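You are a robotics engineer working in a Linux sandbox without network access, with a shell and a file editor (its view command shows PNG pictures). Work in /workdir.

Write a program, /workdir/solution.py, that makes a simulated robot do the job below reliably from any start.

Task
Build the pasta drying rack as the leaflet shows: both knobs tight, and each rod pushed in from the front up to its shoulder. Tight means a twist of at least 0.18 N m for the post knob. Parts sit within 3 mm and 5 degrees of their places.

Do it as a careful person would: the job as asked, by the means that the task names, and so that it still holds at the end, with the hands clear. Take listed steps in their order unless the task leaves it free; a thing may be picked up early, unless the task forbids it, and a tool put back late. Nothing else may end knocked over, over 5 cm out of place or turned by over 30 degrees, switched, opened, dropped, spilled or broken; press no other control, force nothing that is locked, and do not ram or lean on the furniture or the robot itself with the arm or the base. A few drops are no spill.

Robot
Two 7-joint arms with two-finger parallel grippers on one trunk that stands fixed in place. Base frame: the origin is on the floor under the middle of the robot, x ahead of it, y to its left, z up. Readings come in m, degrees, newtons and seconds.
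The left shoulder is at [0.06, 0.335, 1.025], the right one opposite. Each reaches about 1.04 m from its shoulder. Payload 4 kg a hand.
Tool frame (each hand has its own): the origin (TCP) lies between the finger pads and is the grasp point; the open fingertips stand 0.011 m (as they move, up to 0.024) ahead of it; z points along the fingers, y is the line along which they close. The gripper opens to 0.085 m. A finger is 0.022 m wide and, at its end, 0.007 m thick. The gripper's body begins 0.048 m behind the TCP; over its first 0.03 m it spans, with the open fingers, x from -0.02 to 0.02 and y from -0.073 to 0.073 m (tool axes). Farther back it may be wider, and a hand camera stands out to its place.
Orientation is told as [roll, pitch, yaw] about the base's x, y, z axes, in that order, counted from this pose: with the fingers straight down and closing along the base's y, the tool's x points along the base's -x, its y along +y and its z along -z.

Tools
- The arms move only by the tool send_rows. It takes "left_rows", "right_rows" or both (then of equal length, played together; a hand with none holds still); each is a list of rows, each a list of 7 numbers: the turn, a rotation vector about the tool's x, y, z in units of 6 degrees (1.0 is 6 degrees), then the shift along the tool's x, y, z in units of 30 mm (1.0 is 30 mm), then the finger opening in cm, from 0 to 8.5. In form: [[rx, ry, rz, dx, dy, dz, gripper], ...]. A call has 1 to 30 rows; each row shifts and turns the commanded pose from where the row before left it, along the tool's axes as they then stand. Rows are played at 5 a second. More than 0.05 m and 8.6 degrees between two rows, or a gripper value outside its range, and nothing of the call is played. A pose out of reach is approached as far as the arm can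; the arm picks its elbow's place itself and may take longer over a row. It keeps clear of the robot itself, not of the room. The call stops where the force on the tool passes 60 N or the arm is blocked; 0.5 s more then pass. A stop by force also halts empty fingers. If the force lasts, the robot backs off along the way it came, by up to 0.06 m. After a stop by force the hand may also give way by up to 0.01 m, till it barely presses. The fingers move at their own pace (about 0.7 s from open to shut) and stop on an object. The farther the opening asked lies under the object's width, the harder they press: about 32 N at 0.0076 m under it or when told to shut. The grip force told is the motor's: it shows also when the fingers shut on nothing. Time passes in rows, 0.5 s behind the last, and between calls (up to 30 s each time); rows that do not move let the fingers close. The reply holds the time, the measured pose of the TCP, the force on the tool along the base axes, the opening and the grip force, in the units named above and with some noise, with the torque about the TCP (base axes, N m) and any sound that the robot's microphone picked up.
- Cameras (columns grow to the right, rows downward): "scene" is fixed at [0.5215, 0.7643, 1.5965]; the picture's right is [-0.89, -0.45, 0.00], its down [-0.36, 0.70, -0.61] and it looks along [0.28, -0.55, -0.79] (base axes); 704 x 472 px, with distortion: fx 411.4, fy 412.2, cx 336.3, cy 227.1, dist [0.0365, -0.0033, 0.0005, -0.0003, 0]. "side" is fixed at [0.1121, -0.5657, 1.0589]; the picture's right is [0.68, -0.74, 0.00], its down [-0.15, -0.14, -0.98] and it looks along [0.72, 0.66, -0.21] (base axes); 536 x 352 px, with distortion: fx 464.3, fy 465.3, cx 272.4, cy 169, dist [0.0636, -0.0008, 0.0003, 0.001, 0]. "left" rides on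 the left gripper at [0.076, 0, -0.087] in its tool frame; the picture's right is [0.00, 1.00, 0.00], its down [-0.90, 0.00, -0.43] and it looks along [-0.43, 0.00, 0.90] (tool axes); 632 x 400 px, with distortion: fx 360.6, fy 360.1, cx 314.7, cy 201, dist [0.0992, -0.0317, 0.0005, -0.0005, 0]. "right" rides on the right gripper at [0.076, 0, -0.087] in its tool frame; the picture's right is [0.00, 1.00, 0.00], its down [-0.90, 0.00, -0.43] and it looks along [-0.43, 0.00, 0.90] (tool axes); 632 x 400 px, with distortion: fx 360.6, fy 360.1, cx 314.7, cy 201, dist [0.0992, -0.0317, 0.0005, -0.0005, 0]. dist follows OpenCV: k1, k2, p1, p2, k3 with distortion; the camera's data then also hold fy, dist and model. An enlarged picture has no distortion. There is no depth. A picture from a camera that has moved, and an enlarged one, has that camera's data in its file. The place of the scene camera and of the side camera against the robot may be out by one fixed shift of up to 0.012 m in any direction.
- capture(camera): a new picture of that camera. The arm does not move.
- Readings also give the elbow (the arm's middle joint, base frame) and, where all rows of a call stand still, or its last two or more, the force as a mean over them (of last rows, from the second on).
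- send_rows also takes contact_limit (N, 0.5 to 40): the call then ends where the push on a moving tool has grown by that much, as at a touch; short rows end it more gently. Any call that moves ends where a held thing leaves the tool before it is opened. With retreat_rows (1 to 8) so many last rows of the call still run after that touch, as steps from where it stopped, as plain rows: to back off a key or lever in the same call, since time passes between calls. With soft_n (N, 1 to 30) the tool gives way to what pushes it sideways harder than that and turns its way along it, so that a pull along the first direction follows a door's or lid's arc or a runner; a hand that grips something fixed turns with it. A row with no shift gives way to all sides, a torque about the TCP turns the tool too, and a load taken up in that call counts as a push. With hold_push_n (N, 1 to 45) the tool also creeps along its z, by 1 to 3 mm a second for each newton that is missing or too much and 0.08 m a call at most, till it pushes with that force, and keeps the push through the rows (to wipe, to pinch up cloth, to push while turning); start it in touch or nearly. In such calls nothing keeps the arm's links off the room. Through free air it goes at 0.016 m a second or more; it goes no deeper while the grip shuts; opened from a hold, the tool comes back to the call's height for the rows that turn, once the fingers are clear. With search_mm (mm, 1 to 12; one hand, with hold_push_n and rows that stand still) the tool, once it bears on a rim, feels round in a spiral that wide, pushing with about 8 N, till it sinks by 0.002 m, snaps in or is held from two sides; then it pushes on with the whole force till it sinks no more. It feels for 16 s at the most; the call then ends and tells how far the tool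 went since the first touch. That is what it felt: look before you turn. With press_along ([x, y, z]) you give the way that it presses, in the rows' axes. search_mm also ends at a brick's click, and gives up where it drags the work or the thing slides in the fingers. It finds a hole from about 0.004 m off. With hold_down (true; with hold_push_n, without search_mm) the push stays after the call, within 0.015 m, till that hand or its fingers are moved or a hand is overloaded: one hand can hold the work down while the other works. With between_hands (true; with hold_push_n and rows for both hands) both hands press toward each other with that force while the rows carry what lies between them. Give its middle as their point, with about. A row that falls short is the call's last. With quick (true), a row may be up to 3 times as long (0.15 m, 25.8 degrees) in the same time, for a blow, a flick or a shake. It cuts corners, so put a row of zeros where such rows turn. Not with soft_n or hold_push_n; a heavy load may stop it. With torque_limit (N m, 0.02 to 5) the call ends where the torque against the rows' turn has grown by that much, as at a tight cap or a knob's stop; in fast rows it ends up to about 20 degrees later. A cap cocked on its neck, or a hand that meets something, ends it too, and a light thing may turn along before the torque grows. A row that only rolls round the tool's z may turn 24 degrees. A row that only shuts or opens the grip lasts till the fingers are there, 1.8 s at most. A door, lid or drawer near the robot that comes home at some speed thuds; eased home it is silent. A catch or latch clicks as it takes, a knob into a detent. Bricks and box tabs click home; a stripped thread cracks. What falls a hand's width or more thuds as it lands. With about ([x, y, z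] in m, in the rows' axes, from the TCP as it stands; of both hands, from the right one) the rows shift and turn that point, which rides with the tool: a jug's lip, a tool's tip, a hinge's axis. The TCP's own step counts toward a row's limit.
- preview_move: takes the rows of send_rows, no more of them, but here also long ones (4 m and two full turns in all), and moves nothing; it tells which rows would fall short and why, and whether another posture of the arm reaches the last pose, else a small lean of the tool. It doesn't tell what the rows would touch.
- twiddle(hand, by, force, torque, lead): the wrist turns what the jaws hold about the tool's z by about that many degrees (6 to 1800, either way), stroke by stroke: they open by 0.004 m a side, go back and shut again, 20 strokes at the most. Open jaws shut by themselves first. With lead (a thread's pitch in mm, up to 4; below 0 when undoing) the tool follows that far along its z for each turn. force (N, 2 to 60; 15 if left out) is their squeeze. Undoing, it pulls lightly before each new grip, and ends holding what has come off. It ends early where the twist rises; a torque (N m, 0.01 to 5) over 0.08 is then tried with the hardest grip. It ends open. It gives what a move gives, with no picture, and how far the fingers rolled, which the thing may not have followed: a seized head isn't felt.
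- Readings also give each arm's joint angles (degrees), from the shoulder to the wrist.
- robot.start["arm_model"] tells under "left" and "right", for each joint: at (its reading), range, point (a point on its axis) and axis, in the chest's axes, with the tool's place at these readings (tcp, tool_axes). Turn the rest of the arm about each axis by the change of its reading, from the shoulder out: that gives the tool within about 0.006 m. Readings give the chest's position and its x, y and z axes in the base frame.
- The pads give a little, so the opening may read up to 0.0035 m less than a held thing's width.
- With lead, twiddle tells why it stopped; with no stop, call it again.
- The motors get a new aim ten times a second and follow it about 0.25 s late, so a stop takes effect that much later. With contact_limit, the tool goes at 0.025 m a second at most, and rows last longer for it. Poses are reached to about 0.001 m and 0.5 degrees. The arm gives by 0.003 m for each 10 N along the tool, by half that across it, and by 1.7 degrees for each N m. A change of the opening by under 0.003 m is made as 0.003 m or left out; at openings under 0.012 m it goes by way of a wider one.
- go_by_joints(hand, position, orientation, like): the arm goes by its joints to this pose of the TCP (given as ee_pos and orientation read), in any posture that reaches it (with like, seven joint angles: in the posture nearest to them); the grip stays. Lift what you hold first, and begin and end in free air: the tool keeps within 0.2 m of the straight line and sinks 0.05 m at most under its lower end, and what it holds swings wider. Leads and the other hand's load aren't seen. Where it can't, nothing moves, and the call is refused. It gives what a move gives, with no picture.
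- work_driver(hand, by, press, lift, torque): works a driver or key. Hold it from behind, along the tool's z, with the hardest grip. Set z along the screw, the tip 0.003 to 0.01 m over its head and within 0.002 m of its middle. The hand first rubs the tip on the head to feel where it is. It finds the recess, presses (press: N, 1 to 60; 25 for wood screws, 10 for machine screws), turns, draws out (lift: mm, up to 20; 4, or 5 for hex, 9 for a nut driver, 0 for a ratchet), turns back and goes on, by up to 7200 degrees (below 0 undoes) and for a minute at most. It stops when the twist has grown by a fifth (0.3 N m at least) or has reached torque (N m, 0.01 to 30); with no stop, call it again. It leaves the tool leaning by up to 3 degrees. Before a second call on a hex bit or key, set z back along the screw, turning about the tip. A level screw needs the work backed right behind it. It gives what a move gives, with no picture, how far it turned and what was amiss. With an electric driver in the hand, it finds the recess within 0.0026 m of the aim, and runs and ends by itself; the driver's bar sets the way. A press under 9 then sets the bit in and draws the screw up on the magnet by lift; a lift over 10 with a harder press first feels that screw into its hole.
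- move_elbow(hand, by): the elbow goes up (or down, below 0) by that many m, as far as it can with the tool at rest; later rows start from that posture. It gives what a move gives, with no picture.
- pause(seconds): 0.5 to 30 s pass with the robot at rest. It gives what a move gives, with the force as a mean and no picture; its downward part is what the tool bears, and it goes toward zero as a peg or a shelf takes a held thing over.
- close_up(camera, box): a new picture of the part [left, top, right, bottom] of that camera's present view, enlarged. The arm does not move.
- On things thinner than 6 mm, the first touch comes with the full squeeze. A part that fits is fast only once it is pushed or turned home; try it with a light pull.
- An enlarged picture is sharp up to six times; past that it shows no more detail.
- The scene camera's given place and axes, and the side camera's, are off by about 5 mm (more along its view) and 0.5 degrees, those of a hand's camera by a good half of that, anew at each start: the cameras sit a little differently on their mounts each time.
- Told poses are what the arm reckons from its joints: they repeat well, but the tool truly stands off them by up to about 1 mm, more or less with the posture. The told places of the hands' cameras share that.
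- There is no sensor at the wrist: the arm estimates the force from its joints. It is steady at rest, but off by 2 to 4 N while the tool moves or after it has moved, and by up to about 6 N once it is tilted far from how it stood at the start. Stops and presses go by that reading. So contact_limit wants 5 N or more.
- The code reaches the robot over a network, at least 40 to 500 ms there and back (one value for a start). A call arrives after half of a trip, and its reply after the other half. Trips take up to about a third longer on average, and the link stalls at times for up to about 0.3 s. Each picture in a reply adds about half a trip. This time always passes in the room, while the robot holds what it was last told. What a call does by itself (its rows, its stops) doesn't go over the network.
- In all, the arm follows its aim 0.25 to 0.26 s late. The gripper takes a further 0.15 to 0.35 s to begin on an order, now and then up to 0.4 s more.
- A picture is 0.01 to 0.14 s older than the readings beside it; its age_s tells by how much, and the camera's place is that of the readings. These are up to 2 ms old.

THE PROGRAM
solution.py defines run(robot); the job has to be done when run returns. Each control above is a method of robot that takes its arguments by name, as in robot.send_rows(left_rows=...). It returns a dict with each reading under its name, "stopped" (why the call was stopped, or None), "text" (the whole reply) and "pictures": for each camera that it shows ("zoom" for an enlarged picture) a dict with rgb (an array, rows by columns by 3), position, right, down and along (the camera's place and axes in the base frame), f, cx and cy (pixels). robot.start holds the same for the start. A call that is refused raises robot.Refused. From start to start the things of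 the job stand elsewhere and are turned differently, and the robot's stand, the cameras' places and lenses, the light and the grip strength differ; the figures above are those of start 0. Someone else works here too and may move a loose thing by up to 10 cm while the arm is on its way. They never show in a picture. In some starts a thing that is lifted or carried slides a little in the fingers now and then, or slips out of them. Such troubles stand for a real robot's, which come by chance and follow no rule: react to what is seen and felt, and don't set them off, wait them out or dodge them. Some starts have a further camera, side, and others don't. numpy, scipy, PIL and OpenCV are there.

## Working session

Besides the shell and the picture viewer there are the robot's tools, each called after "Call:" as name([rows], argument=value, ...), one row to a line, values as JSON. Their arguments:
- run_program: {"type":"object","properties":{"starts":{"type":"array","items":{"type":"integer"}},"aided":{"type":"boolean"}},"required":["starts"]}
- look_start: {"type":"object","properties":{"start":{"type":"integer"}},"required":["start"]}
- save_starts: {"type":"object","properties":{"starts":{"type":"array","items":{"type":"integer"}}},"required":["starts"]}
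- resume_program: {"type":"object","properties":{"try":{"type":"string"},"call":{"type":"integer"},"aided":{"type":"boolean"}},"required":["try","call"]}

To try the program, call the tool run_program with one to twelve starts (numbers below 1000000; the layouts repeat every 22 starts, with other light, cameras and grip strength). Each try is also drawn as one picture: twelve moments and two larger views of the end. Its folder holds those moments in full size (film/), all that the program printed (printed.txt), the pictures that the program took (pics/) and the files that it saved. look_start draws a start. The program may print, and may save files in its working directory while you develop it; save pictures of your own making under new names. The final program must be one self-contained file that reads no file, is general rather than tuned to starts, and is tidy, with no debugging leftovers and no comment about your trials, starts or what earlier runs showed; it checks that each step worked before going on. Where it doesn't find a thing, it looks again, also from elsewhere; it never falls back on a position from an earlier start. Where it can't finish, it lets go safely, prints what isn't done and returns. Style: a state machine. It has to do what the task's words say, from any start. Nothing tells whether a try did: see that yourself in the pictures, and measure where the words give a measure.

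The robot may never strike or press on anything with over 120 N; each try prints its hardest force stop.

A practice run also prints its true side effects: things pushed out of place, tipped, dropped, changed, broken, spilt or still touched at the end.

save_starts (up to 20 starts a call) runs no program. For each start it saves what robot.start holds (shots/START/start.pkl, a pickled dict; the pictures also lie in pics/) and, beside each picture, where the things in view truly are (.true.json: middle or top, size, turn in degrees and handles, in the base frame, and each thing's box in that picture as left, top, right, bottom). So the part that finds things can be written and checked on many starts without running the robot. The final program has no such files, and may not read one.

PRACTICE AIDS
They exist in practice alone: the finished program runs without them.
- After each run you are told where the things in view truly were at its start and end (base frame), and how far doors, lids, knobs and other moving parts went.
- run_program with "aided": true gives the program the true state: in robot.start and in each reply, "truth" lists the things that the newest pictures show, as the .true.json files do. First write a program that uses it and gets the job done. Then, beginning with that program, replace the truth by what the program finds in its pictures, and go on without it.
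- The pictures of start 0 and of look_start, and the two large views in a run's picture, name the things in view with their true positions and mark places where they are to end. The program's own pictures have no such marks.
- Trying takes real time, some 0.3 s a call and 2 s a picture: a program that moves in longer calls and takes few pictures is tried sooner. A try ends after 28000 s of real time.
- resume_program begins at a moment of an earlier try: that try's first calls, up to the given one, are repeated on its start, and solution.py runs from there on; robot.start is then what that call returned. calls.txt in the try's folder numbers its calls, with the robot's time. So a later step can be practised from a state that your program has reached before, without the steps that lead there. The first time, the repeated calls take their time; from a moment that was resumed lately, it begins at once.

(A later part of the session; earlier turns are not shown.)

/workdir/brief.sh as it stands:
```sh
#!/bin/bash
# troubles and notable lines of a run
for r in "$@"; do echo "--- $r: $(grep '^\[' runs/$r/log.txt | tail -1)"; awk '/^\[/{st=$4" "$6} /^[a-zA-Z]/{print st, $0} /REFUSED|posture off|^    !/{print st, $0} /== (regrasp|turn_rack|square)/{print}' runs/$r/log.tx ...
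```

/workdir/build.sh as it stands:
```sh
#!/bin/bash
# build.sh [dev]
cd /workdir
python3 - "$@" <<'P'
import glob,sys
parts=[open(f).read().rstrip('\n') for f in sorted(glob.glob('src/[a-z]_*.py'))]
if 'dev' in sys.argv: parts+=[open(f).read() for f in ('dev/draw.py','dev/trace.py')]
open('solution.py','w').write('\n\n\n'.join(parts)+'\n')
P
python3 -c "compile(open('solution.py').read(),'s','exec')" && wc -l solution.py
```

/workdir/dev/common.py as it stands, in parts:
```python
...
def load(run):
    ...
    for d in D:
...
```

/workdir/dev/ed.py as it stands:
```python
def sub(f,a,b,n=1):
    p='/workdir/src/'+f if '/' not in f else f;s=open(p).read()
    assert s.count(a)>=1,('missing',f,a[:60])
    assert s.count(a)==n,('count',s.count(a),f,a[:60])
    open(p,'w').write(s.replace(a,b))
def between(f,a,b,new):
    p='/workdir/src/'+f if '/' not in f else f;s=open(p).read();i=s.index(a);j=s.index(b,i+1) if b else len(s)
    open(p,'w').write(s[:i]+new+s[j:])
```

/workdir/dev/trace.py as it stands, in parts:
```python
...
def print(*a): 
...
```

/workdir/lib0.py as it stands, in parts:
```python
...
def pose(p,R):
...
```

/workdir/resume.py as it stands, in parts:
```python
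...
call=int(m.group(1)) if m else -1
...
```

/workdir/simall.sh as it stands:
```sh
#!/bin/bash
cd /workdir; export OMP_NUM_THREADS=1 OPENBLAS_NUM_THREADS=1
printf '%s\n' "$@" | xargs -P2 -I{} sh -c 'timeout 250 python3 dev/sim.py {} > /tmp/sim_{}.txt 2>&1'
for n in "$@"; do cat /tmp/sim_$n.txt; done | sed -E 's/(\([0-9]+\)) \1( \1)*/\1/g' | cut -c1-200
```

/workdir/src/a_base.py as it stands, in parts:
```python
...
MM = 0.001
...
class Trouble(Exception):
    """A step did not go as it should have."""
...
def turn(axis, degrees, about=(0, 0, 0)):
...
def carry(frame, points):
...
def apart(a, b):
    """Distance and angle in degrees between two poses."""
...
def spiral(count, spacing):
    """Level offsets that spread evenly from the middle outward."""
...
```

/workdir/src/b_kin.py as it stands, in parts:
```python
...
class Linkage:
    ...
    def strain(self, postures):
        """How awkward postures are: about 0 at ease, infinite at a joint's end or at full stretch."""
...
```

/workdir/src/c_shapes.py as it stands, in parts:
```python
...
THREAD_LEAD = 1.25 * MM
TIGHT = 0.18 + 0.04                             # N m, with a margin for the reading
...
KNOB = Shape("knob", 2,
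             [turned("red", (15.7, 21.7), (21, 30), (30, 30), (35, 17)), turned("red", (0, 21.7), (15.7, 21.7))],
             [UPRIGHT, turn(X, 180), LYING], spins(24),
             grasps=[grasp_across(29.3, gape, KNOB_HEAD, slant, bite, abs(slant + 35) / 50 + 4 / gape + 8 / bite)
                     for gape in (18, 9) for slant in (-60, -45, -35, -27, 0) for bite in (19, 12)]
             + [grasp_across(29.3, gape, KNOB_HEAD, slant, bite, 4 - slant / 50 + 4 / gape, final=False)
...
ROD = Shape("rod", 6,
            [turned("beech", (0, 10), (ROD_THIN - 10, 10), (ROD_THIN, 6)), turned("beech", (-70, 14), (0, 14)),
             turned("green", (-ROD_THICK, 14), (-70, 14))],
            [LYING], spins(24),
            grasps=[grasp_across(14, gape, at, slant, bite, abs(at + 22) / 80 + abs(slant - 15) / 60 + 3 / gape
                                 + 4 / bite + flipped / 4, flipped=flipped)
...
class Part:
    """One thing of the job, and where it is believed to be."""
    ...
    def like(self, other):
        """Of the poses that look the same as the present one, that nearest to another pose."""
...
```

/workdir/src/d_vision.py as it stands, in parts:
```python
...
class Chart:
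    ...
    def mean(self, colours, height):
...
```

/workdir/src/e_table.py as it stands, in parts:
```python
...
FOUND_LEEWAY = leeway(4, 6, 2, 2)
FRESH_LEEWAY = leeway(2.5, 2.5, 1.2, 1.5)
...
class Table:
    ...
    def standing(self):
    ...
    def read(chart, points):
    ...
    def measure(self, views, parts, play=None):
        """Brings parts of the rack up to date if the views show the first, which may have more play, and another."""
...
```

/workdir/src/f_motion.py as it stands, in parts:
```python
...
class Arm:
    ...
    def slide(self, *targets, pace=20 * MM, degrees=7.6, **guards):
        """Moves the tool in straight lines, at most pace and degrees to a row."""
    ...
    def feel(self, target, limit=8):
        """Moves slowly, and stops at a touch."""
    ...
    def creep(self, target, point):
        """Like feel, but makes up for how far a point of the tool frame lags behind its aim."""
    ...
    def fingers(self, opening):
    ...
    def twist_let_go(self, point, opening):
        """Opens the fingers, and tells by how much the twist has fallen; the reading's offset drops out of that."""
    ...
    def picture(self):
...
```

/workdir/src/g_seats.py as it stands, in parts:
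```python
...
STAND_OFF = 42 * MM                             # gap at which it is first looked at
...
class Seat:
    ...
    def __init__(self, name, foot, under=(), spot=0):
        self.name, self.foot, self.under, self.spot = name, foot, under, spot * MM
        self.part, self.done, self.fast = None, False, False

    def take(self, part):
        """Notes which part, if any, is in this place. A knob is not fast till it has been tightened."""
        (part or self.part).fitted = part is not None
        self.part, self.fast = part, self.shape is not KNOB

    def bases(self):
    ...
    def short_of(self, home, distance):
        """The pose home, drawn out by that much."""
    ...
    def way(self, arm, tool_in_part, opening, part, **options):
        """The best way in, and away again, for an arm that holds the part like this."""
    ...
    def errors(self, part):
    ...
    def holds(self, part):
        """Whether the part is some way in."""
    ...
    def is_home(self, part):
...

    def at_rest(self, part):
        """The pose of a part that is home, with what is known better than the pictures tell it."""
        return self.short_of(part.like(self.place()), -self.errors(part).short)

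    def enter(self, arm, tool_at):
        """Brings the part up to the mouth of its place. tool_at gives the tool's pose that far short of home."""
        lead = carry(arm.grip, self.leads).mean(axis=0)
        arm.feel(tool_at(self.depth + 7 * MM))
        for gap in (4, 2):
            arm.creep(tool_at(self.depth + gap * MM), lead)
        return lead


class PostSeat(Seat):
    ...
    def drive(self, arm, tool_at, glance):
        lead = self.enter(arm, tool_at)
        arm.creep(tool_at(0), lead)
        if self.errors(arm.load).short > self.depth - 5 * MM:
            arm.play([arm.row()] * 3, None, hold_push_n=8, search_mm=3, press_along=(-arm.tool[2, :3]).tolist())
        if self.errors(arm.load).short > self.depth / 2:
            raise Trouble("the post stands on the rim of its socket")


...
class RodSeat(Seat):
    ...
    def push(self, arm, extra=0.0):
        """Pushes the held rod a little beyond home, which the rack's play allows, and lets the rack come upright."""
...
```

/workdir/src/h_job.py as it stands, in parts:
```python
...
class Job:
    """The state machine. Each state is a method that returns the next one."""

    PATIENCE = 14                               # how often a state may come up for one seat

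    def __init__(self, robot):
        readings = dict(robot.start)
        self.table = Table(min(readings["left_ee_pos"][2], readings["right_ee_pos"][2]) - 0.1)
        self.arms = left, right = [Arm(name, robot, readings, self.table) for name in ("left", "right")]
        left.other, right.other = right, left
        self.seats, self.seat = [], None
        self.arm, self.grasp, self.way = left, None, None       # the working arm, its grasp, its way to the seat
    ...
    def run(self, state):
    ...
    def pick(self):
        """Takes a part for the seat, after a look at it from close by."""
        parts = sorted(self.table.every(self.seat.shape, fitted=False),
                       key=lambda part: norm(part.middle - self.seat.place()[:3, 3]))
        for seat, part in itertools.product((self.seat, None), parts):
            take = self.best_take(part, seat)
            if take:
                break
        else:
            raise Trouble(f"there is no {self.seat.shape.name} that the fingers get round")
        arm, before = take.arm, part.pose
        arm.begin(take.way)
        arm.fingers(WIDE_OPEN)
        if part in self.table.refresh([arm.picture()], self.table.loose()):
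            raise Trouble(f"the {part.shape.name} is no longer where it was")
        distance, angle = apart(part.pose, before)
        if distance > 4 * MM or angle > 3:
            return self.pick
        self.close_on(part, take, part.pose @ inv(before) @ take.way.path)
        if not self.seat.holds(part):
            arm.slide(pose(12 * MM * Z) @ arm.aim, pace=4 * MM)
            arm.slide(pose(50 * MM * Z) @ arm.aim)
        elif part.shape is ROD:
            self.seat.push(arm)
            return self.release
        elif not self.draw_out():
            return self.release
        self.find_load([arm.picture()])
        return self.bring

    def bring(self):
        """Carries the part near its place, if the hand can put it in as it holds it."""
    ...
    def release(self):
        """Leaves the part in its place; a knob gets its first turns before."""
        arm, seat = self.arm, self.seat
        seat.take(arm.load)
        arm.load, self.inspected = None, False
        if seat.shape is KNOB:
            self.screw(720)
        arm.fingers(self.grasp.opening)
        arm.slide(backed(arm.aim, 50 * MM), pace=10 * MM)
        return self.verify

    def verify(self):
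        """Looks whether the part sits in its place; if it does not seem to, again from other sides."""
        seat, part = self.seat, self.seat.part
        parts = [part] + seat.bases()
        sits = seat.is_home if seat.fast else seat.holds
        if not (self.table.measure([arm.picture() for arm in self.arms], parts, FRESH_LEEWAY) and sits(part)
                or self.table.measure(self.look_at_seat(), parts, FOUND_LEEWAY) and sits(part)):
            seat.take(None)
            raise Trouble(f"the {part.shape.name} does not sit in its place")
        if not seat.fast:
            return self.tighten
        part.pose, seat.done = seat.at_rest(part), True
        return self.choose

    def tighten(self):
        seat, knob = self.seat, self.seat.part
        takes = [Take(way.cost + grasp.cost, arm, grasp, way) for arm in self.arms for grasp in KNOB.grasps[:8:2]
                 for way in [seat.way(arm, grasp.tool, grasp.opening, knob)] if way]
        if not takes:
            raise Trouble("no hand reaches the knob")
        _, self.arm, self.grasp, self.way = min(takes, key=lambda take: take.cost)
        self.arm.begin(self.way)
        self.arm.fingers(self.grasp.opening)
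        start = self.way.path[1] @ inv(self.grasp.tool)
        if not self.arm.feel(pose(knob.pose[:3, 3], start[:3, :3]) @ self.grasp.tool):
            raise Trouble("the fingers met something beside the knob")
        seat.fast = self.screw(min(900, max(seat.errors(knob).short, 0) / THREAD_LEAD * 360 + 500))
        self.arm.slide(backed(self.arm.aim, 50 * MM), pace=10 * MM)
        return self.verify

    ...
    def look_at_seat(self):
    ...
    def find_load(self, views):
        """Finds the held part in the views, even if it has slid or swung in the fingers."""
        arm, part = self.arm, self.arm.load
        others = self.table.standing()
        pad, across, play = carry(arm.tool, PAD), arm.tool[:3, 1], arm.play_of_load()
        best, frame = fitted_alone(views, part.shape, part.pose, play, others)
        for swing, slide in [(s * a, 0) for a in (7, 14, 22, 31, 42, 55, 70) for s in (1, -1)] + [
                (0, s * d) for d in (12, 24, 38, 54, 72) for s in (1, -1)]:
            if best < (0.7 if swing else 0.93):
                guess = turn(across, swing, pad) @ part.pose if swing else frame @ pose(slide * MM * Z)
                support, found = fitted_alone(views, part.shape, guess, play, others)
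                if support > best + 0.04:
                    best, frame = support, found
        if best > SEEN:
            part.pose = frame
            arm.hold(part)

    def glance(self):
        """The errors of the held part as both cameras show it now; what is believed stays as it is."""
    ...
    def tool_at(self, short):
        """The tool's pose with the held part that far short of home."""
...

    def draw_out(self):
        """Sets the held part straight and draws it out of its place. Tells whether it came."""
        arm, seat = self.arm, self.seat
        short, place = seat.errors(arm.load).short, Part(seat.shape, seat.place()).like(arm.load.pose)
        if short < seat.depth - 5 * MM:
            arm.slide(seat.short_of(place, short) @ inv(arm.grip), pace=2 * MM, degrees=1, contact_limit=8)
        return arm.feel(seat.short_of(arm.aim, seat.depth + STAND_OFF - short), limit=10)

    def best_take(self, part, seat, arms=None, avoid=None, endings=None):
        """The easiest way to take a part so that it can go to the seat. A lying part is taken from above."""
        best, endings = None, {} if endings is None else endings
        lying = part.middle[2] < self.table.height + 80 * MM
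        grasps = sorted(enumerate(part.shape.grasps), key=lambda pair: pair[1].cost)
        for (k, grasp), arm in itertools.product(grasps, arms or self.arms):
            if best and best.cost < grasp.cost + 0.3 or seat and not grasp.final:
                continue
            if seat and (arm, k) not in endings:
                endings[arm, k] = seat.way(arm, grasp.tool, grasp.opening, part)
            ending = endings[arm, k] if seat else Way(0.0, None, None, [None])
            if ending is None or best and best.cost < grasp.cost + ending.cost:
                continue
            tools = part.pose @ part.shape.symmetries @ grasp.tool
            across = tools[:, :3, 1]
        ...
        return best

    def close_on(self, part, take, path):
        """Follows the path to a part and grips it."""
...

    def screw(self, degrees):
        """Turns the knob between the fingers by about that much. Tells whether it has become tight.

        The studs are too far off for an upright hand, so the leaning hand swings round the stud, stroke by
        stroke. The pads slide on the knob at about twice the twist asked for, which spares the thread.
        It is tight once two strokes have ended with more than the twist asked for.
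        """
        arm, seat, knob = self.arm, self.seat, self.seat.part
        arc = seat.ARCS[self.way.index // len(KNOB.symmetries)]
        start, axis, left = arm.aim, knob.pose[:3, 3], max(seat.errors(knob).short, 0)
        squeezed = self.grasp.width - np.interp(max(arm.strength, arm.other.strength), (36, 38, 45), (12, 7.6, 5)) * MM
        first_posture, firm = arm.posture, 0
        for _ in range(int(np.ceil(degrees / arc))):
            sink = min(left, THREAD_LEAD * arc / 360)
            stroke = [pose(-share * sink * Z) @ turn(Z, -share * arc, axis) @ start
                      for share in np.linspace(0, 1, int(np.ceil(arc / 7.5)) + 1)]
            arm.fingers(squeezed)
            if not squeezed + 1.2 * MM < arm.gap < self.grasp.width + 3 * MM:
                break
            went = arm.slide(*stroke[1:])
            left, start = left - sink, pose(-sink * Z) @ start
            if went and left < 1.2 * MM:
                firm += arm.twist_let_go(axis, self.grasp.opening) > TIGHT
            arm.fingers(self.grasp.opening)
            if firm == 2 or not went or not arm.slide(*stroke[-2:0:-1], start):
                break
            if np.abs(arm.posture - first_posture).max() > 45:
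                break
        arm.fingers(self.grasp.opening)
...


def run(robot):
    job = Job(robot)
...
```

```bash
cd /workdir
cat > /tmp/e2.py <<'E'
exec(open('/workdir/dev/ed.py').read())
H='h_job.py';G='g_seats.py';T='e_table.py';F='f_motion.py'
sub(H,'''        distance, angle = apart(part.pose, before)
        if distance > 4 * MM or angle > 3:
            return self.pick
        self.close_on(''','''        distance, angle = apart(part.pose, before)
        if distance > 4 * MM or angle > 3:
            return self.pick
        if self.seat.sits(part) and self.visits[self.seat, "recover"] % 2:
            self.seat.take(part)
            return self.verify
        self.close_on(''')
sub(H,'''        elif part.shape is ROD:
            self.seat.push(arm)
            return self.release
        elif not self.draw_out():
            return self.release
        self.find_load([arm.picture()])
''','''        elif part.shape is ROD:
            self.set_straight()
            self.seat.push(arm)
            return self.release
        elif not self.draw_out():
            return self.release
        if part.shape is not KNOB:              # of a knob, the hand's own camera shows only the round cap
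            self.find_load([arm.picture()])
''')
sub(H,'''        """Leaves the part in its place; a knob gets its first turns before."""
        arm, seat = self.arm, self.seat
        seat.take(arm.load)
        arm.load, self.inspected = None, False
        if seat.shape is KNOB:
            self.screw(720)
''','''        """Leaves the part in its place. A knob gets its first turns before; a post or the beam sinks home."""
        arm, seat = self.arm, self.seat
        seat.take(arm.load)
        arm.load, self.inspected = None, False
        if seat.shape is KNOB:
            self.screw(720)
        elif seat.shape is not ROD:
            seat.part.pose = seat.at_rest(seat.part)
''')
sub(H,'''        sits = seat.is_home if seat.fast else seat.holds
        if not (self.table.measure([arm.picture() for arm in self.arms], parts, FRESH_LEEWAY) and sits(part)
                or self.table.measure(self.look_at_seat(), parts, FOUND_LEEWAY) and sits(part)):
''','''        if not (self.table.measure([arm.picture() for arm in self.arms], parts, FRESH_LEEWAY) and seat.sits(part)
                or self.table.measure(self.look_at_seat(), parts, FOUND_LEEWAY) and seat.sits(part)):
''')
sub(H,'''        if not seat.fast:
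            return self.tighten
''','''        if seat.is_loose():
            return self.tighten
''')
sub(H,'''        seat.fast = self.screw(min(''','''        self.screw(min(''')
between(H,'''    def draw_out(self):''','''    def best_take(''','''    def set_straight(self):
        """Brings a held part that is some way in its place into line with it."""
        arm, seat = self.arm, self.seat
        short, place = seat.errors(arm.load).short, Part(seat.shape, seat.place()).like(arm.load.pose)
        if short < seat.depth - 5 * MM:
            arm.slide(seat.short_of(place, short) @ inv(arm.grip), pace=2 * MM, degrees=1, contact_limit=8)

    def draw_out(self):
        """Draws the held part out of its place. Tells whether it came."""
        arm, seat = self.arm, self.seat
        self.set_straight()
        return arm.feel(seat.short_of(arm.aim, seat.depth + STAND_OFF - seat.errors(arm.load).short), limit=10)

''')
between(H,'''    def screw(self, degrees):''','''def run(robot):''','''    def screw(self, degrees):
        """Turns the knob between the fingers by about that much, or till it is tight.

        The studs are too far off for an upright hand, so the leaning hand swings round the stud, stroke by
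        stroke. The pads slide on the knob at about twice the twist asked for, which spares the thread.
        """
        arm, seat, knob = self.arm, self.seat, self.seat.part
        arc = seat.ARCS[self.way.index // len(KNOB.symmetries)]
        start, axis, left = arm.aim, knob.pose[:3, 3], max(seat.errors(knob).short, 0)
        squeezed = self.grasp.width - np.interp(max(arm.strength, arm.other.strength), (36, 38, 45), (12, 7.6, 5)) * MM
        for _ in range(int(np.ceil(degrees / arc))):
            sink = min(left, THREAD_LEAD * arc / 360)
            stroke = [pose(-share * sink * Z) @ turn(Z, -share * arc, axis) @ start
                      for share in np.linspace(0, 1, int(np.ceil(arc / 7.5)) + 1)]
            arm.fingers(squeezed)
            if not squeezed + 1.2 * MM < arm.gap < self.grasp.width + 3 * MM or not arm.slide(*stroke[1:]):
                break
            left, start = left - sink, pose(-sink * Z) @ start
            if left < THREAD_LEAD:
                seat.firm_strokes += arm.twist_let_go(axis, self.grasp.opening) > TIGHT
            arm.fingers(self.grasp.opening)
            if not (seat.is_loose() and arm.slide(*stroke[-2:0:-1], start) and arm.linkage.strain(arm.posture) < 9):
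                break
        arm.fingers(self.grasp.opening)
        knob.pose = seat.short_of(seat.place(), left)


''')
sub(H,'''        for swing, slide in [(s * a, 0) for a in (7, 14, 22, 31, 42, 55, 70) for s in (1, -1)] + [
                (0, s * d) for d in (12, 24, 38, 54, 72) for s in (1, -1)]:
            if best < (0.7 if swing else 0.93):
                guess = turn(across, swing, pad) @ part.pose if swing else frame @ pose(slide * MM * Z)
''','''        for swing, slide in [(s * a, 0) for a in (2, 7, 14, 22, 31, 42, 55, 70, 85) for s in (1, -1)] + [
                (0, s * d) for d in (12, 24, 38, 54, 72) for s in (1, -1)]:
            if best < (0.7 if swing else 0.93):
                guess = turn(across, swing, pad) @ as_taken if swing else frame @ pose(slide * MM * Z)
''')
sub(H,'''        others = self.table.standing()
        pad, across''','''        others, as_taken = self.table.standing(), arm.tool @ inv(self.grasp.tool)
        pad, across''')
sub(H,'''    PATIENCE = 14  ''','''    PATIENCE = 20  ''')
sub(G,'''        self.part, self.done, self.fast = None, False, False

    def take(self, part):
        """Notes which part, if any, is in this place. A knob is not fast till it has been tightened."""
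        (part or self.part).fitted = part is not None
        self.part, self.fast = part, self.shape is not KNOB
''','''        self.part, self.done, self.firm_strokes = None, False, 0

    def take(self, part):
        """Notes which part, if any, is in this place."""
        (part or self.part).fitted = part is not None
        self.part, self.firm_strokes = part, 0
''')
sub(G,'''    def at_rest(self, part):
        """The pose of a part that is home''','''    def is_loose(self):
        """A knob counts as loose till three strokes have ended with more than the twist asked for."""
        return self.shape is KNOB and self.firm_strokes < 3

    def sits(self, part):
        return self.holds(part) if self.is_loose() else self.is_home(part)

    def at_rest(self, part):
        """The pose of a part that is home''')
sub(G,'''    def enter(self, arm, tool_at):
        """Brings the part up to the mouth of its place. tool_at gives the tool's pose that far short of home."""
        lead = carry(arm.grip, self.leads).mean(axis=0)
        arm.feel(tool_at(self.depth + 7 * MM))
        for gap in (4, 2):
            arm.creep(tool_at(self.depth + gap * MM), lead)
''','''    def enter(self, arm, tool_at, aside=np.zeros(3)):
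        """Brings the part up to the mouth of its place. tool_at gives the tool's pose that far short of home."""
        lead = carry(arm.grip, self.leads).mean(axis=0)
        arm.feel(tool_at(self.depth + 7 * MM))
        for gap in (4, 2):
            arm.creep(pose(aside) @ tool_at(self.depth + gap * MM), lead)
''')
sub(G,'''        lead = self.enter(arm, tool_at)
        arm.creep(tool_at(self.depth - self.BORE - 1.2 * MM), lead)
        short, aside, angle, _ = glance()
''','''        """A knob that comes to stand on the stud's end is lifted and set down anew, a little to the side."""
        for offset in spiral(6, 0.45 * MM):
            lead = self.enter(arm, tool_at, offset)
            arm.creep(pose(offset) @ tool_at(self.depth - self.BORE - 1.2 * MM), lead)
            if self.errors(arm.load).short < self.depth - 2.3 * MM:
                break
        short, aside, angle, _ = glance()
''')
E
python3 /tmp/e2.py && grep -n "fast" src/*.py dev/*.py | head; python3 - <<'E'
import re
for r in ('032_start22','032_start27','033_start36','033_start26','033_start37','033_start25'):
    s=open(f'/workdir/runs/{r}/log.txt').read()
    for m in re.finditer(r'insert \w+ knob\n +fit\d+ knob \S+ \[(.*?)\].*\n +glance \[ *(\S+)',s):
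        print(round(float(m.group(2))-float(m.group(1).split()[2]),1),m.group(2),end=' | ')
E
```

```text
7.8 8.3 | 10.6 10.1 | 7.3 7.1 | 7.7 7.9 | 7.2 7.1 | 7.5 7.2 | 6.6 7.3 | 7.4 7.3 | 10.8 11.4 | 11.0 10.9 | 7.1 7.6 | 10.4 10.6 | 7.4 7.3 | 11.2 11.2 | 7.9 7.7 | 7.5 7.8 | 11.2 11.5 | 11.0 11.1 | 7.2 7.6 | 
```

```bash
cd /workdir && sed -i 's/self.depth - 2.3 \* MM/self.depth - 2 * MM/' src/g_seats.py && cat > dev/exp.py <<'E'
def experiment(job,name):
    for s in job.seats: s.firm_strokes=3
    arm,seat=job.arm,job.seat
    def push(self,arm,extra=0):
        for k in range(9):
            arm.slide(self.short_of(arm.aim,-4*MM),pace=2*MM)
            arm.call('pause',seconds=0.5)
            print('step',k,round(self.errors(arm.load).short*1e3,1),self.place()[:3,:3].T@arm.readings[arm.name+'_ft_force'],arm.readings[arm.name+'_torque'])
            job.glance()
        raise SystemExit
    RodSeat.push=push
    try: job.run(getattr(job,name))
    except SystemExit: pass
E
./resume.py 033_start37 97 dev/exp.py
```

```text
try 033_start37 call 959 == insert rod 3
```

Call:
resume_program(try="033_start37", call=959)

```text
start 37: the program ran to its end; ended at 1986 s after 48 calls; force stops 0; side effects: pr rod3 is still touched; picture: runs/034_start37/film.png
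truly, at the start (base frame, m): pasta rack foot middle [0.753, 0.115, 0.755], turned 72.0 degrees; rack post middle [0.694, 0.414, 0.752], turned -87.0 degrees; rack post middle [0.69, 0.481, 0.752], turned -90.0 degrees; cross beam middle [0.498, 0.149, 0.754], turned 90.0 degrees; drying rod middle [0.619, -0.103, 0.747], turned 85.0 degrees; drying rod middle [0.641, -0.171, 0.764], turned -90.0 degrees; drying rod middle [0.665, -0.208, 0.764], turned -90.0 degrees; drying rod middle [0.665, -0.244, 0.764], turned -90.0 degrees; drying rod middle [0.665, -0.28, 0.764], turned -90.0 degrees; drying rod middle [0.674, -0.367, 0.747], turned -81.0 degrees; post knob middle [0.603, 0.253, 0.757], turned 100.0 degrees; post knob middle [0.562, 0.128, 0.757], turned -42.0 degrees; rod rest middle [0.66, -0.225, 0.752], turned -90.0 degrees
truly, at the end (base frame, m): pasta rack foot middle [0.753, 0.115, 0.755], turned 72.0 degrees; rack post middle [0.713, -0.018, 0.874], turned -111.0 degrees; rack post middle [0.799, 0.248, 0.874], turned -111.0 degrees; cross beam middle [0.758, 0.114, 0.974], turned 72.0 degrees; drying rod middle [0.619, -0.103, 0.747], turned 85.0 degrees; drying rod middle [0.793, 0.208, 0.974], turned -108.0 degrees; drying rod middle [0.781, 0.17, 0.974], turned -107.0 degrees; drying rod middle [0.769, 0.132, 0.975], turned -110.0 degrees; drying rod middle [0.665, -0.281, 0.764], turned -90.0 degrees; drying rod middle [0.674, -0.367, 0.747], turned -81.0 degrees; post knob middle [0.802, 0.246, 1.006], turned 22.0 degrees; post knob middle [0.716, -0.019, 1.006], turned -125.0 degrees; leaflet middle [1.011, 0.032, 0.873], turned -81.0 degrees; rod rest middle [0.66, -0.226, 0.752], turned -90.0 degrees
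```

```bash
cd /workdir && cut -c1-140 runs/034_start37/log.txt | tail -28
```

```text
    glance [30.7  0.7  0.6]
step 0 26.4 [-1.8  2.2 -1.8] [0.17, 0.33, -0.25]
    fit4 rod 0.81 [ 0.6 -1.1 -0. ] [0.1 0.3 0.6] | beam 0.83 [ 1.7 -1.3  0. ] [-0.  0.  0.]
    glance [27.5  0.6  0.8]
step 1 22.3 [-0.1  2.9 -2.2] [0.3, 0.19, -0.38]
    fit5 rod 0.82 [ 0.7 -0.9 -0. ] [0.1 0.4 0.4] | beam 0.80 [ 1.3 -1.  -0.1] [0. 0. 0.]
    glance [22.9  0.6  0.6]
step 2 18.3 [ 1.1  2.5 -1.5] [0.12, 0.33, -0.12]
    fit6 rod 0.80 [ 0.4 -0.7  0.2] [0.1 0.3 0.5] | beam 0.77 [ 1.4 -1.1 -0.1] [-0.  0.  0.]
    glance [19.3  0.6  0.5]
step 3 14.4 [-0.5  3.5 -2.9] [0.26, 0.25, -0.38]
    fit7 rod 0.79 [ 0.5 -0.7 -0. ] [0.1 0.3 0.4] | beam 0.77 [ 1.3 -1.1 -0.1] [-0.  0.  0.]
    glance [15.2  0.6  0.6]
step 4 10.1 [-1.9  2.1 -3. ] [0.21, 0.31, -0.31]
    fit8 rod 0.76 [ 0.7 -0.8  0.1] [0.1 0.3 0.4] | beam 0.74 [ 2.1 -1.6 -0.1] [-0.  0. -0.]
    glance [11.6  0.9  0.6]
step 5 7.0 [-0.   2.7 -4. ] [0.04, 0.34, -0.35]
    fit9 rod 0.72 [ 0.8 -0.7 -0. ] [0.1 0.3 0.3] | beam 0.76 [ 2.6 -1.3 -0. ] [-0.  0.  0.]
    glance [8.9 0.6 0.7]
step 6 2.6 [ 0.1  1.8 -2.9] [0.0, 0.25, -0.2]
    fit10 rod 0.71 [ 0.7 -0.4 -0.3] [0.1 0.4 0.4] | beam 0.73 [ 2.8 -1.1 -0.1] [-0.  0.  0.]
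    glance [4.8 0.4 0.9]
step 7 -0.7 [-0.9  3.  -3.4] [0.17, 0.19, -0.14]
    fit11 rod 0.66 [ 0.7 -1.  -0.1] [0.1 0.5 0. ] | beam 0.76 [ 3.  -1.5 -0. ] [-0.  0.  0.]
    glance [1.7 0.7 0.8]
step 8 -3.8 [-0.5  3.7 -4.5] [0.32, 0.26, -0.06]
    fit12 rod 0.66 [ 1.  -0.3 -0.5] [0.2 0.7 0.4] | beam 0.73 [ 4.4 -1.4  0. ] [0. 0. 0.]
    glance [-0.3  0.2  1.2]
```

```bash
cd /workdir && cat > /tmp/e3.py <<'E'
exec(open('/workdir/dev/ed.py').read())
G='g_seats.py'
between(G,'''        lead = self.enter(arm, tool_at)
        for short in (self.depth - 18''','''def seats_of''','''        lead, short = self.enter(arm, tool_at), self.depth
        for _ in range(7):
            step = np.interp(self.depth - short, (0, 45 * MM), (18 * MM, 42 * MM))
            arm.creep(tool_at(max(short - step, 10 * MM)), lead)
            short, seen = self.errors(arm.load).short, glance().short
            if seen > min(short + 8 * MM, self.depth - 5 * MM):
                break
            if short < 13 * MM:
                self.push(arm, max(seen - short, 0))
                return
        raise Trouble("the rod does not go into its hole")

    def push(self, arm, extra=0.0):
        """Pushes the held rod on, a little beyond home, which the rack's play allows, and lets the rack come upright."""
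        end = self.short_of(arm.aim, -min(self.errors(arm.load).short, 22 * MM))
        arm.feel(self.short_of(end, -3.5 * MM - extra), limit=11)
        if self.errors(arm.load).short < -MM:
            arm.slide(self.short_of(end, -MM))


''')
E
python3 /tmp/e3.py && ./simall.sh 0 5 14 3 && ./build.sh dev
```

```text
== 0: 1350s 727 calls 169 pics cpu 13 pL1.4 pL2.1 bL0.5 hand_over bR1.9 kR5.5 (40) kL3.9 (90) rR2.1 rR2.0 rR2.0 rR2.0 rR2.0 rL1.9 put_down rR2.3
== 5: 1200s 590 calls 165 pics cpu 17 pL1.8 pL1.6 bL0.9 kL4.4 (60) kL3.3 (120) rR1.8 ! ! rR1.4 rR1.4 rR1.6 rR1.6 rR1.8
== 14: 1262s 636 calls 167 pics cpu 25 pL1.8 pL1.3 bL0.2 hand_over bR1.7 kR4.2 (60) kL4.1 (90) rL1.7 rL1.7 rR1.6 rL1.7 ! ! ! ! ! ! rR1.7 rL1.7 ! ! ! ! ! !
== 3: 1195s 582 calls 167 pics cpu 27 pL1.2 ! ! ! ! ! ! ! ! ! pL1.8 bL0.0 hand_over bR2.0 kR3.5 (90) kL3.5 (90) rR2.0 rR1.5 rR1.2 ! ! ! rR1.1 rR1.1 rR1.1
1958 solution.py
```

Call:
run_program(starts=[58,66,40,23,35,43])

```text
start 58: the program ran to its end; ended at 2233 s after 1241 calls; force stops 0; side effects: none; picture: runs/035_start58/film.png
truly, at the start (base frame, m): pasta rack foot middle [0.848, 0.056, 0.755], turned -82.0 degrees; rack post middle [0.745, 0.371, 0.752], turned -92.0 degrees; rack post middle [0.684, 0.443, 0.752], turned -91.0 degrees; cross beam middle [0.744, 0.296, 0.754], turned 0.0 degrees; drying rod middle [0.703, -0.221, 0.764], turned -127.0 degrees; drying rod middle [0.681, -0.25, 0.764], turned -127.0 degrees; drying rod middle [0.659, -0.278, 0.764], turned -127.0 degrees; drying rod middle [0.637, -0.307, 0.764], turned -127.0 degrees; drying rod middle [0.615, -0.335, 0.764], turned -127.0 degrees; drying rod middle [0.593, -0.364, 0.764], turned -127.0 degrees; post knob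 middle [0.575, 0.213, 0.757], turned 112.0 degrees; post knob middle [0.721, 0.137, 0.757], turned -105.0 degrees; rod rest middle [0.645, -0.289, 0.752], turned -127.0 degrees
truly, at the end (base frame, m): pasta rack foot middle [0.848, 0.056, 0.755], turned -82.0 degrees; rack post middle [0.868, -0.082, 0.873], turned -84.0 degrees; rack post middle [0.827, 0.195, 0.873], turned -85.0 degrees; cross beam middle [0.848, 0.056, 0.974], turned -81.0 degrees; drying rod middle [0.837, 0.156, 0.974], turned -81.0 degrees; drying rod middle [0.843, 0.116, 0.974], turned -82.0 degrees; drying rod middle [0.849, 0.076, 0.974], turned -81.0 degrees; drying rod middle [0.855, 0.037, 0.974], turned -80.0 degrees; drying rod middle [0.861, -0.003, 0.974], turned -80.0 degrees; drying rod middle [0.867, -0.042, 0.974], turned -82.0 degrees; post knob middle [0.827, 0.195, 1.005], turned 56.0 degrees; post knob middle [0.868, -0.082, 1.005], turned -156.0 degrees; rod rest middle [0.643, -0.291, 0.752], turned -127.0 degrees

start 66: the program ran to its end; ended at 2094 s after 1134 calls; force stops 0; side effects: none; picture: runs/035_start66/film.png
truly, at the start (base frame, m): pasta rack foot middle [0.902, 0.139, 0.755], turned -82.0 degrees; rack post middle [0.719, 0.459, 0.752], turned -94.0 degrees; rack post middle [0.75, 0.552, 0.752], turned -72.0 degrees; cross beam middle [0.753, 0.372, 0.754], turned -175.0 degrees; drying rod middle [0.686, -0.034, 0.747], turned 97.0 degrees; drying rod middle [0.724, -0.163, 0.764], turned -72.0 degrees; drying rod middle [0.735, -0.197, 0.764], turned -72.0 degrees; drying rod middle [0.746, -0.232, 0.764], turned -72.0 degrees; drying rod middle [0.757, -0.266, 0.764], turned -72.0 degrees; drying rod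 middle [0.768, -0.3, 0.764], turned -72.0 degrees; post knob middle [0.704, 0.153, 0.757], turned -125.0 degrees; post knob middle [0.75, 0.277, 0.757], turned -91.0 degrees; rod rest middle [0.735, -0.215, 0.752], turned -72.0 degrees
truly, at the end (base frame, m): pasta rack foot middle [0.902, 0.139, 0.755], turned -82.0 degrees; rack post middle [0.923, 0.001, 0.874], turned -85.0 degrees; rack post middle [0.883, 0.278, 0.874], turned -85.0 degrees; cross beam middle [0.904, 0.139, 0.974], turned 98.0 degrees; drying rod middle [0.923, 0.041, 0.974], turned -81.0 degrees; drying rod middle [0.893, 0.238, 0.974], turned 86.0 degrees; drying rod middle [0.899, 0.199, 0.974], turned 87.0 degrees; drying rod middle [0.905, 0.159, 0.974], turned 86.0 degrees; drying rod middle [0.911, 0.12, 0.974], turned 86.0 degrees; drying rod middle [0.917, 0.08, 0.974], turned 87.0 degrees; post knob middle [0.925, 0.001, 1.006], turned -162.0 degrees; post knob middle [0.885, 0.278, 1.006], turned -60.0 degrees

start 40: the program ran to its end; ended at 1779 s after 902 calls; force stops 0; side effects: none; picture: runs/035_start40/film.png
truly, at the start (base frame, m): pasta rack foot middle [0.846, 0.18, 0.755], turned -92.0 degrees; rack post middle [0.758, 0.47, 0.752], turned -89.0 degrees; rack post middle [0.751, 0.568, 0.752], turned -70.0 degrees; cross beam middle [0.772, 0.401, 0.754], turned 3.0 degrees; drying rod middle [0.727, -0.095, 0.764], turned -112.0 degrees; drying rod middle [0.714, -0.128, 0.764], turned -112.0 degrees; drying rod middle [0.7, -0.161, 0.764], turned -112.0 degrees; drying rod middle [0.686, -0.194, 0.764], turned -112.0 degrees; drying rod middle [0.673, -0.228, 0.764], turned -112.0 degrees; drying rod middle [0.659, -0.261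, 0.764], turned -112.0 degrees; post knob middle [0.66, 0.28, 0.757], turned 63.0 degrees; post knob middle [0.696, 0.142, 0.757], turned -141.0 degrees; rod rest middle [0.689, -0.175, 0.752], turned -112.0 degrees
truly, at the end (base frame, m): pasta rack foot middle [0.846, 0.18, 0.755], turned -92.0 degrees; rack post middle [0.842, 0.04, 0.873], turned -95.0 degrees; rack post middle [0.851, 0.32, 0.873], turned -95.0 degrees; cross beam middle [0.846, 0.181, 0.974], turned -91.0 degrees; drying rod middle [0.853, 0.281, 0.974], turned -90.0 degrees; drying rod middle [0.852, 0.241, 0.974], turned -90.0 degrees; drying rod middle [0.851, 0.201, 0.974], turned -92.0 degrees; drying rod middle [0.85, 0.16, 0.974], turned -92.0 degrees; drying rod middle [0.849, 0.121, 0.974], turned -89.0 degrees; drying rod middle [0.848, 0.081, 0.974], turned -90.0 degrees; post knob middle [0.851, 0.32, 1.005], turned 85.0 degrees; post knob middle [0.842, 0.04, 1.005], turned -136.0 degrees

start 23: the program ran to its end; ended at 2038 s after 1023 calls; force stops 0; side effects: none; picture: runs/035_start23/film.png
truly, at the start (base frame, m): pasta rack foot middle [0.815, 0.138, 0.755], turned -122.0 degrees; rack post middle [0.696, 0.441, 0.752], turned -89.0 degrees; rack post middle [0.752, 0.568, 0.752], turned -74.0 degrees; cross beam middle [0.693, 0.388, 0.754], turned 0.0 degrees; drying rod middle [0.751, -0.141, 0.764], turned -87.0 degrees; drying rod middle [0.753, -0.177, 0.764], turned -87.0 degrees; drying rod middle [0.755, -0.213, 0.764], turned -87.0 degrees; drying rod middle [0.757, -0.249, 0.764], turned -87.0 degrees; drying rod middle [0.758, -0.285, 0.764], turned -87.0 degrees; drying rod middle [0.76, -0.321, 0.764], turned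 -87.0 degrees; post knob middle [0.555, 0.262, 0.757], turned 34.0 degrees; post knob middle [0.561, 0.13, 0.757], turned -171.0 degrees; rod rest middle [0.75, -0.231, 0.752], turned -87.0 degrees
truly, at the end (base frame, m): pasta rack foot middle [0.815, 0.138, 0.755], turned -122.0 degrees; rack post middle [0.741, 0.019, 0.873], turned -125.0 degrees; rack post middle [0.89, 0.256, 0.873], turned -126.0 degrees; cross beam middle [0.815, 0.138, 0.974], turned -122.0 degrees; drying rod middle [0.872, 0.221, 0.974], turned -116.0 degrees; drying rod middle [0.851, 0.187, 0.974], turned -121.0 degrees; drying rod middle [0.83, 0.153, 0.974], turned -120.0 degrees; drying rod middle [0.808, 0.119, 0.974], turned -120.0 degrees; drying rod middle [0.787, 0.085, 0.974], turned -118.0 degrees; drying rod middle [0.766, 0.051, 0.974], turned -120.0 degrees; post knob middle [0.89, 0.256, 1.005], turned -50.0 degrees; post knob middle [0.741, 0.019, 1.005], turned 146.0 degrees

start 35: the program ran to its end; ended at 2037 s after 985 calls; force stops 0; side effects: none; picture: runs/035_start35/film.png
truly, at the start (base frame, m): pasta rack foot middle [0.82, 0.041, 0.755], turned -102.0 degrees; rack post middle [0.679, 0.33, 0.752], turned -89.0 degrees; rack post middle [0.773, 0.466, 0.752], turned -103.0 degrees; cross beam middle [0.686, 0.277, 0.754], turned 2.0 degrees; drying rod middle [0.666, -0.202, 0.764], turned -88.0 degrees; drying rod middle [0.667, -0.238, 0.764], turned -88.0 degrees; drying rod middle [0.669, -0.274, 0.764], turned -88.0 degrees; drying rod middle [0.67, -0.31, 0.764], turned -88.0 degrees; drying rod middle [0.671, -0.346, 0.764], turned -88.0 degrees; drying rod middle [0.672, -0.382, 0.764], turned -88.0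 degrees; post knob middle [0.654, 0.213, 0.757], turned -32.0 degrees; post knob middle [0.682, 0.035, 0.757], turned -70.0 degrees; rod rest middle [0.664, -0.291, 0.752], turned -88.0 degrees
truly, at the end (base frame, m): pasta rack foot middle [0.82, 0.041, 0.755], turned -102.0 degrees; rack post middle [0.79, -0.096, 0.874], turned -106.0 degrees; rack post middle [0.851, 0.178, 0.874], turned -106.0 degrees; cross beam middle [0.82, 0.042, 0.974], turned -102.0 degrees; drying rod middle [0.846, 0.139, 0.974], turned -99.0 degrees; drying rod middle [0.838, 0.099, 0.974], turned -101.0 degrees; drying rod middle [0.829, 0.06, 0.974], turned -100.0 degrees; drying rod middle [0.821, 0.021, 0.974], turned -101.0 degrees; drying rod middle [0.812, -0.018, 0.974], turned -102.0 degrees; drying rod middle [0.804, -0.057, 0.974], turned -100.0 degrees; post knob middle [0.851, 0.178, 1.005], turned -22.0 degrees; post knob middle [0.791, -0.096, 1.006], turned -141.0 degrees; rod rest middle [0.664, -0.294, 0.752], turned -88.0 degrees

start 43: the program ran to its end; ended at 1748 s after 844 calls; force stops 0; side effects: none; picture: runs/035_start43/film.png
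truly, at the start (base frame, m): pasta rack foot middle [0.812, 0.137, 0.755], turned 90.0 degrees; rack post middle [0.703, 0.459, 0.752], turned -80.0 degrees; rack post middle [0.66, 0.551, 0.752], turned -93.0 degrees; cross beam middle [0.676, 0.388, 0.754], turned 180.0 degrees; drying rod middle [0.614, -0.083, 0.764], turned -72.0 degrees; drying rod middle [0.624, -0.118, 0.764], turned -72.0 degrees; drying rod middle [0.635, -0.152, 0.764], turned -72.0 degrees; drying rod middle [0.646, -0.186, 0.764], turned -72.0 degrees; drying rod middle [0.657, -0.221, 0.764], turned -72.0 degrees; drying rod middle [0.668, -0.255, 0.764], turned -72.0 degrees; post knob middle [0.701, 0.204, 0.757], turned -81.0 degrees; post knob middle [0.628, 0.106, 0.757], turned 129.0 degrees; rod rest middle [0.636, -0.17, 0.752], turned -72.0 degrees
truly, at the end (base frame, m): pasta rack foot middle [0.812, 0.137, 0.755], turned 90.0 degrees; rack post middle [0.811, -0.003, 0.873], turned -93.0 degrees; rack post middle [0.813, 0.278, 0.873], turned -91.0 degrees; cross beam middle [0.811, 0.137, 0.974], turned 90.0 degrees; drying rod middle [0.614, -0.083, 0.764], turned -72.0 degrees; drying rod middle [0.624, -0.118, 0.764], turned -72.0 degrees; drying rod middle [0.635, -0.152, 0.764], turned -72.0 degrees; drying rod middle [0.646, -0.186, 0.764], turned -72.0 degrees; drying rod middle [0.657, -0.221, 0.764], turned -72.0 degrees; drying rod middle [0.668, -0.255, 0.764], turned -72.0 degrees; post knob middle [0.99, 0.679, 0.754], turned -42.0 degrees; post knob middle [0.811, -0.003, 1.005], turned 137.0 degrees
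```

```bash
cd /workdir && N=14 ./brief.sh 035_start{58,66,40,23,35,43} | cut -c1-130; for r in 58 66 40 23 35 43; do echo $r; grep -h "twists" runs/035_start$r/log.txt | tr '\n' ' ' | sed 's/ *twists//g'; echo; done
```

```text
--- 035_start58: [2222s cpu 92] #102 call 1239 == finish 
#3 47     REFUSED gaps [295.2 268. ] 266 [ 26.  28. -24.  31. -13.  39.   9.] [ 32.  54. -21.  38. -33. -13.  33.]
#3 47 right post: go_by_joints was refused: it found no way there; nothing moved
#5 50     REFUSED gaps [295.2 273.4] 271 [ 26.  28. -24.  31. -13.  39.   9.] [ 31.  54. -22.  38. -33. -13.  33.]
#5 50 right post: go_by_joints was refused: it found no way there; nothing moved
#7 51     REFUSED gaps [295.2 273.4] 271 [ 26.  28. -24.  31. -13.  39.   9.] [ 31.  54. -22.  38. -33. -13.  33.]
#7 51 right post: go_by_joints was refused: it found no way there; nothing moved
#9 78     ! right send_rows ['stopped in row 6 (right hand): the force on the tool changed by as much as was asked; the commanded 
#9 78 right post: the fingers met something beside the post
[368s cpu 41] #25 call 195 == regrasp beam
#81 1062     ! left send_rows ['left hand out of reach, approached as far as the arm can: row 2 (row 2: the arm would meet the oth
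#81 1062 rod 4: the fingers met something beside the rod
#102 1239 The rack is built.
--- 035_start66: [2083s cpu 68] #90 call 1132 == finish 
#8 69     ! left send_rows ['stopped in row 7 (left hand): the force on the tool changed by as much as was asked; the commanded po
#8 69 left post: the fingers met something beside the post
[300s cpu 35] #18 call 145 == regrasp beam
#36 537     REFUSED gaps [46.2 45. ] 32 [ 17.  62. -22.  81.  22. -50.   5.] [ 27.  80. -37.  49.  29. -36.  26.]
[1953s cpu 62] #82 call 1068 == regrasp rod 6
#90 1132 The rack is built.
--- 035_start40: [1765s cpu 62] #81 call 899 == finish 
[249s cpu 29] #16 call 109 == regrasp beam
#81 899 The rack is built.
--- 035_start23: [2026s cpu 128] #104 call 1021 == finish 
[256s cpu 29] #16 call 115 == regrasp beam
#17 132     REFUSED gaps [538.4 227. ] 227 [  8.  31. -18. 120. -46. -64. -46.] [ 34.  54. -34.  66. -48. -79. -30.]
#17 132 beam: go_by_joints was refused: it found no way there; nothing moved
[312s cpu 32] #22 call 141 == regrasp beam
#22 141 beam: the fingers did not get the beam
[347s cpu 33] #25 call 154 == regrasp beam
#31 195 right knob: the knob is no longer where it was
#54 648     REFUSED gaps [216.2 142.7] 142 [ 25.  47. -29.  68. -28.  -5.   0.] [ 32.  66. -56.  57. -67. -43.  24.]
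#54 648 rod 1: go_by_joints was refused: it found no way there; nothing moved
#56 653     REFUSED gaps [216.2 142.7] 142 [ 25.  47. -29.  68. -28.  -5.   0.] [ 32.  66. -56.  57. -67. -43.  24.]
#56 653 rod 1: go_by_joints was refused: it found no way there; nothing moved
#58 654     REFUSED gaps [216.2 142.7] 142 [ 25.  47. -29.  68. -28.  -5.   0.] [ 32.  66. -56.  57. -67. -43.  24.]
#58 654 rod 1: go_by_joints was refused: it found no way there; nothing moved
#67 734     REFUSED gaps [274.2 174.7] 175 [ 22.  43. -25.  75. -24.  -4.  -8.] [ 31.  59. -47.  69. -66. -40.  12.]
--- 035_start35: [2025s cpu 82] #94 call 983 == finish 
#10 81     REFUSED gaps [324.8 103. ] 103 [ -7.  44. -26.  66.  -1.   7.  41.] [  8.  51. -20.  95.  30. -58.   9.]
[265s cpu 30] #16 call 112 == regrasp beam
#16 112     REFUSED gaps [343.   25.3] 25 [ -6.  31.  -5. 103.  16.  -7. -27.] [ 10.  53. -11. 120.  40. -86. -81.]
#16 112 beam: go_by_joints was refused: it found no way there; nothing moved
[288s cpu 31] #19 call 119 == regrasp beam
#19 119     REFUSED gaps [342.9  25.3] 25 [ -8.  32.  -7. 103.  16.  -7. -27.] [ 10.  53. -11. 120.  40. -86. -81.]
#19 119 beam: go_by_joints was refused: it found no way there; nothing moved
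[300s cpu 31] #22 call 123 == regrasp beam
#68 757     REFUSED gaps [50.1 48. ] 34 [ 48.  38.   3. 100.  74.   9. -53.] [ 90.  43.  17.  64. 102.  35. -40.]
#73 808 rod 4: the rod has slipped out of the right hand
#77 848     REFUSED gaps [233.6  42.2] 42 [-25.  49. -32.  88.  12. -22.  62.] [-13.  47. -12. 111.  58. -78.  43.]
#94 983 The rack is built.
--- 035_start43: [1726s cpu 90] #105 call 837 == finish left knob
#9 81 left post: the post has slipped out of the left hand
[366s cpu 47] #19 call 153 == regrasp beam
[418s cpu 50] #23 call 177 == regrasp beam
#43 602 left knob: the other hand finds no place to watch from
#46 603 left knob: the other hand finds no place to watch from
#49 604 left knob: the other hand finds no place to watch from
#53 640 left knob: the other hand finds no place to watch from
#56 642 left knob: the other hand finds no place to watch from
#59 643 left knob: the other hand finds no place to watch from
#63 679 left knob: the other hand finds no place to watch from
#66 680 left knob: the other hand finds no place to watch from
#69 681 left knob: the other hand finds no place to watch from
#73 728 left knob: the other hand finds no place to watch from
#76 732 left knob: the other hand finds no place to watch from
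58
 [41.4N] [41.4N] [41.4N] 5 1 12 8 10 -10 14 -5 15 [41.4N] 7 2 16 11 0 15 14 -7 19 [41.4N] 21 22 9 -0 16 22 36 21 5 [41.4N] 23 24 [41.3N] [41.3N] [41.3N] -1 6 11 10 -5 23 -12 -7 13 2 [41.3N] 14 16 16 6 -16 15 [41.3N] -5 23 22 19 -2 10 [41.3N] -0 -11 8 11 2 24 
66
 [29.3N] [29.0N] [29.7N] 0 0 0 -18 -2 -1 2 9 -6 -2 -10 -0 25 -11 13 12 3 21 54 31 [29.7N] [29.7N] [29.7N] 1 -18 4 0 9 14 -5 37 7 19 [29.7N] 12 4 -1 -3 -6 3 [29.7N] 7 16 8 7 22 -16 [29.7N] -11 34 24 
40
 [32.6N] [32.2N] [32.6N] 31 4 7 12 21 45 23 [32.6N] [32.6N] [32.6N] 7 6 -14 11 0 -5 29 37 18 11 [32.6N] 36 
23
 [30.8N] [31.7N] [31.7N] -3 4 1 0 2 6 34 20 46 55 [31.0N] [31.5N] [31.5N] -6 -0 -1 -8 10 8 -6 10 22 20 46 25 
35
 [27.8N] [28.2N] [28.2N] 12 10 30 [28.8N] 22 27 19 22 29 [28.0N] [28.5N] [28.5N] 11 0 1 -14 -1 -21 20 [28.5N] 14 23 11 16 27 20 [28.5N] 6 15 44 
43
 [38.6N] [38.6N] [38.6N] 6 3 8 4 5 15 -7 3 20 22 14 18 23 21 [38.6N] 14 14 11 17 28 13 27 
```

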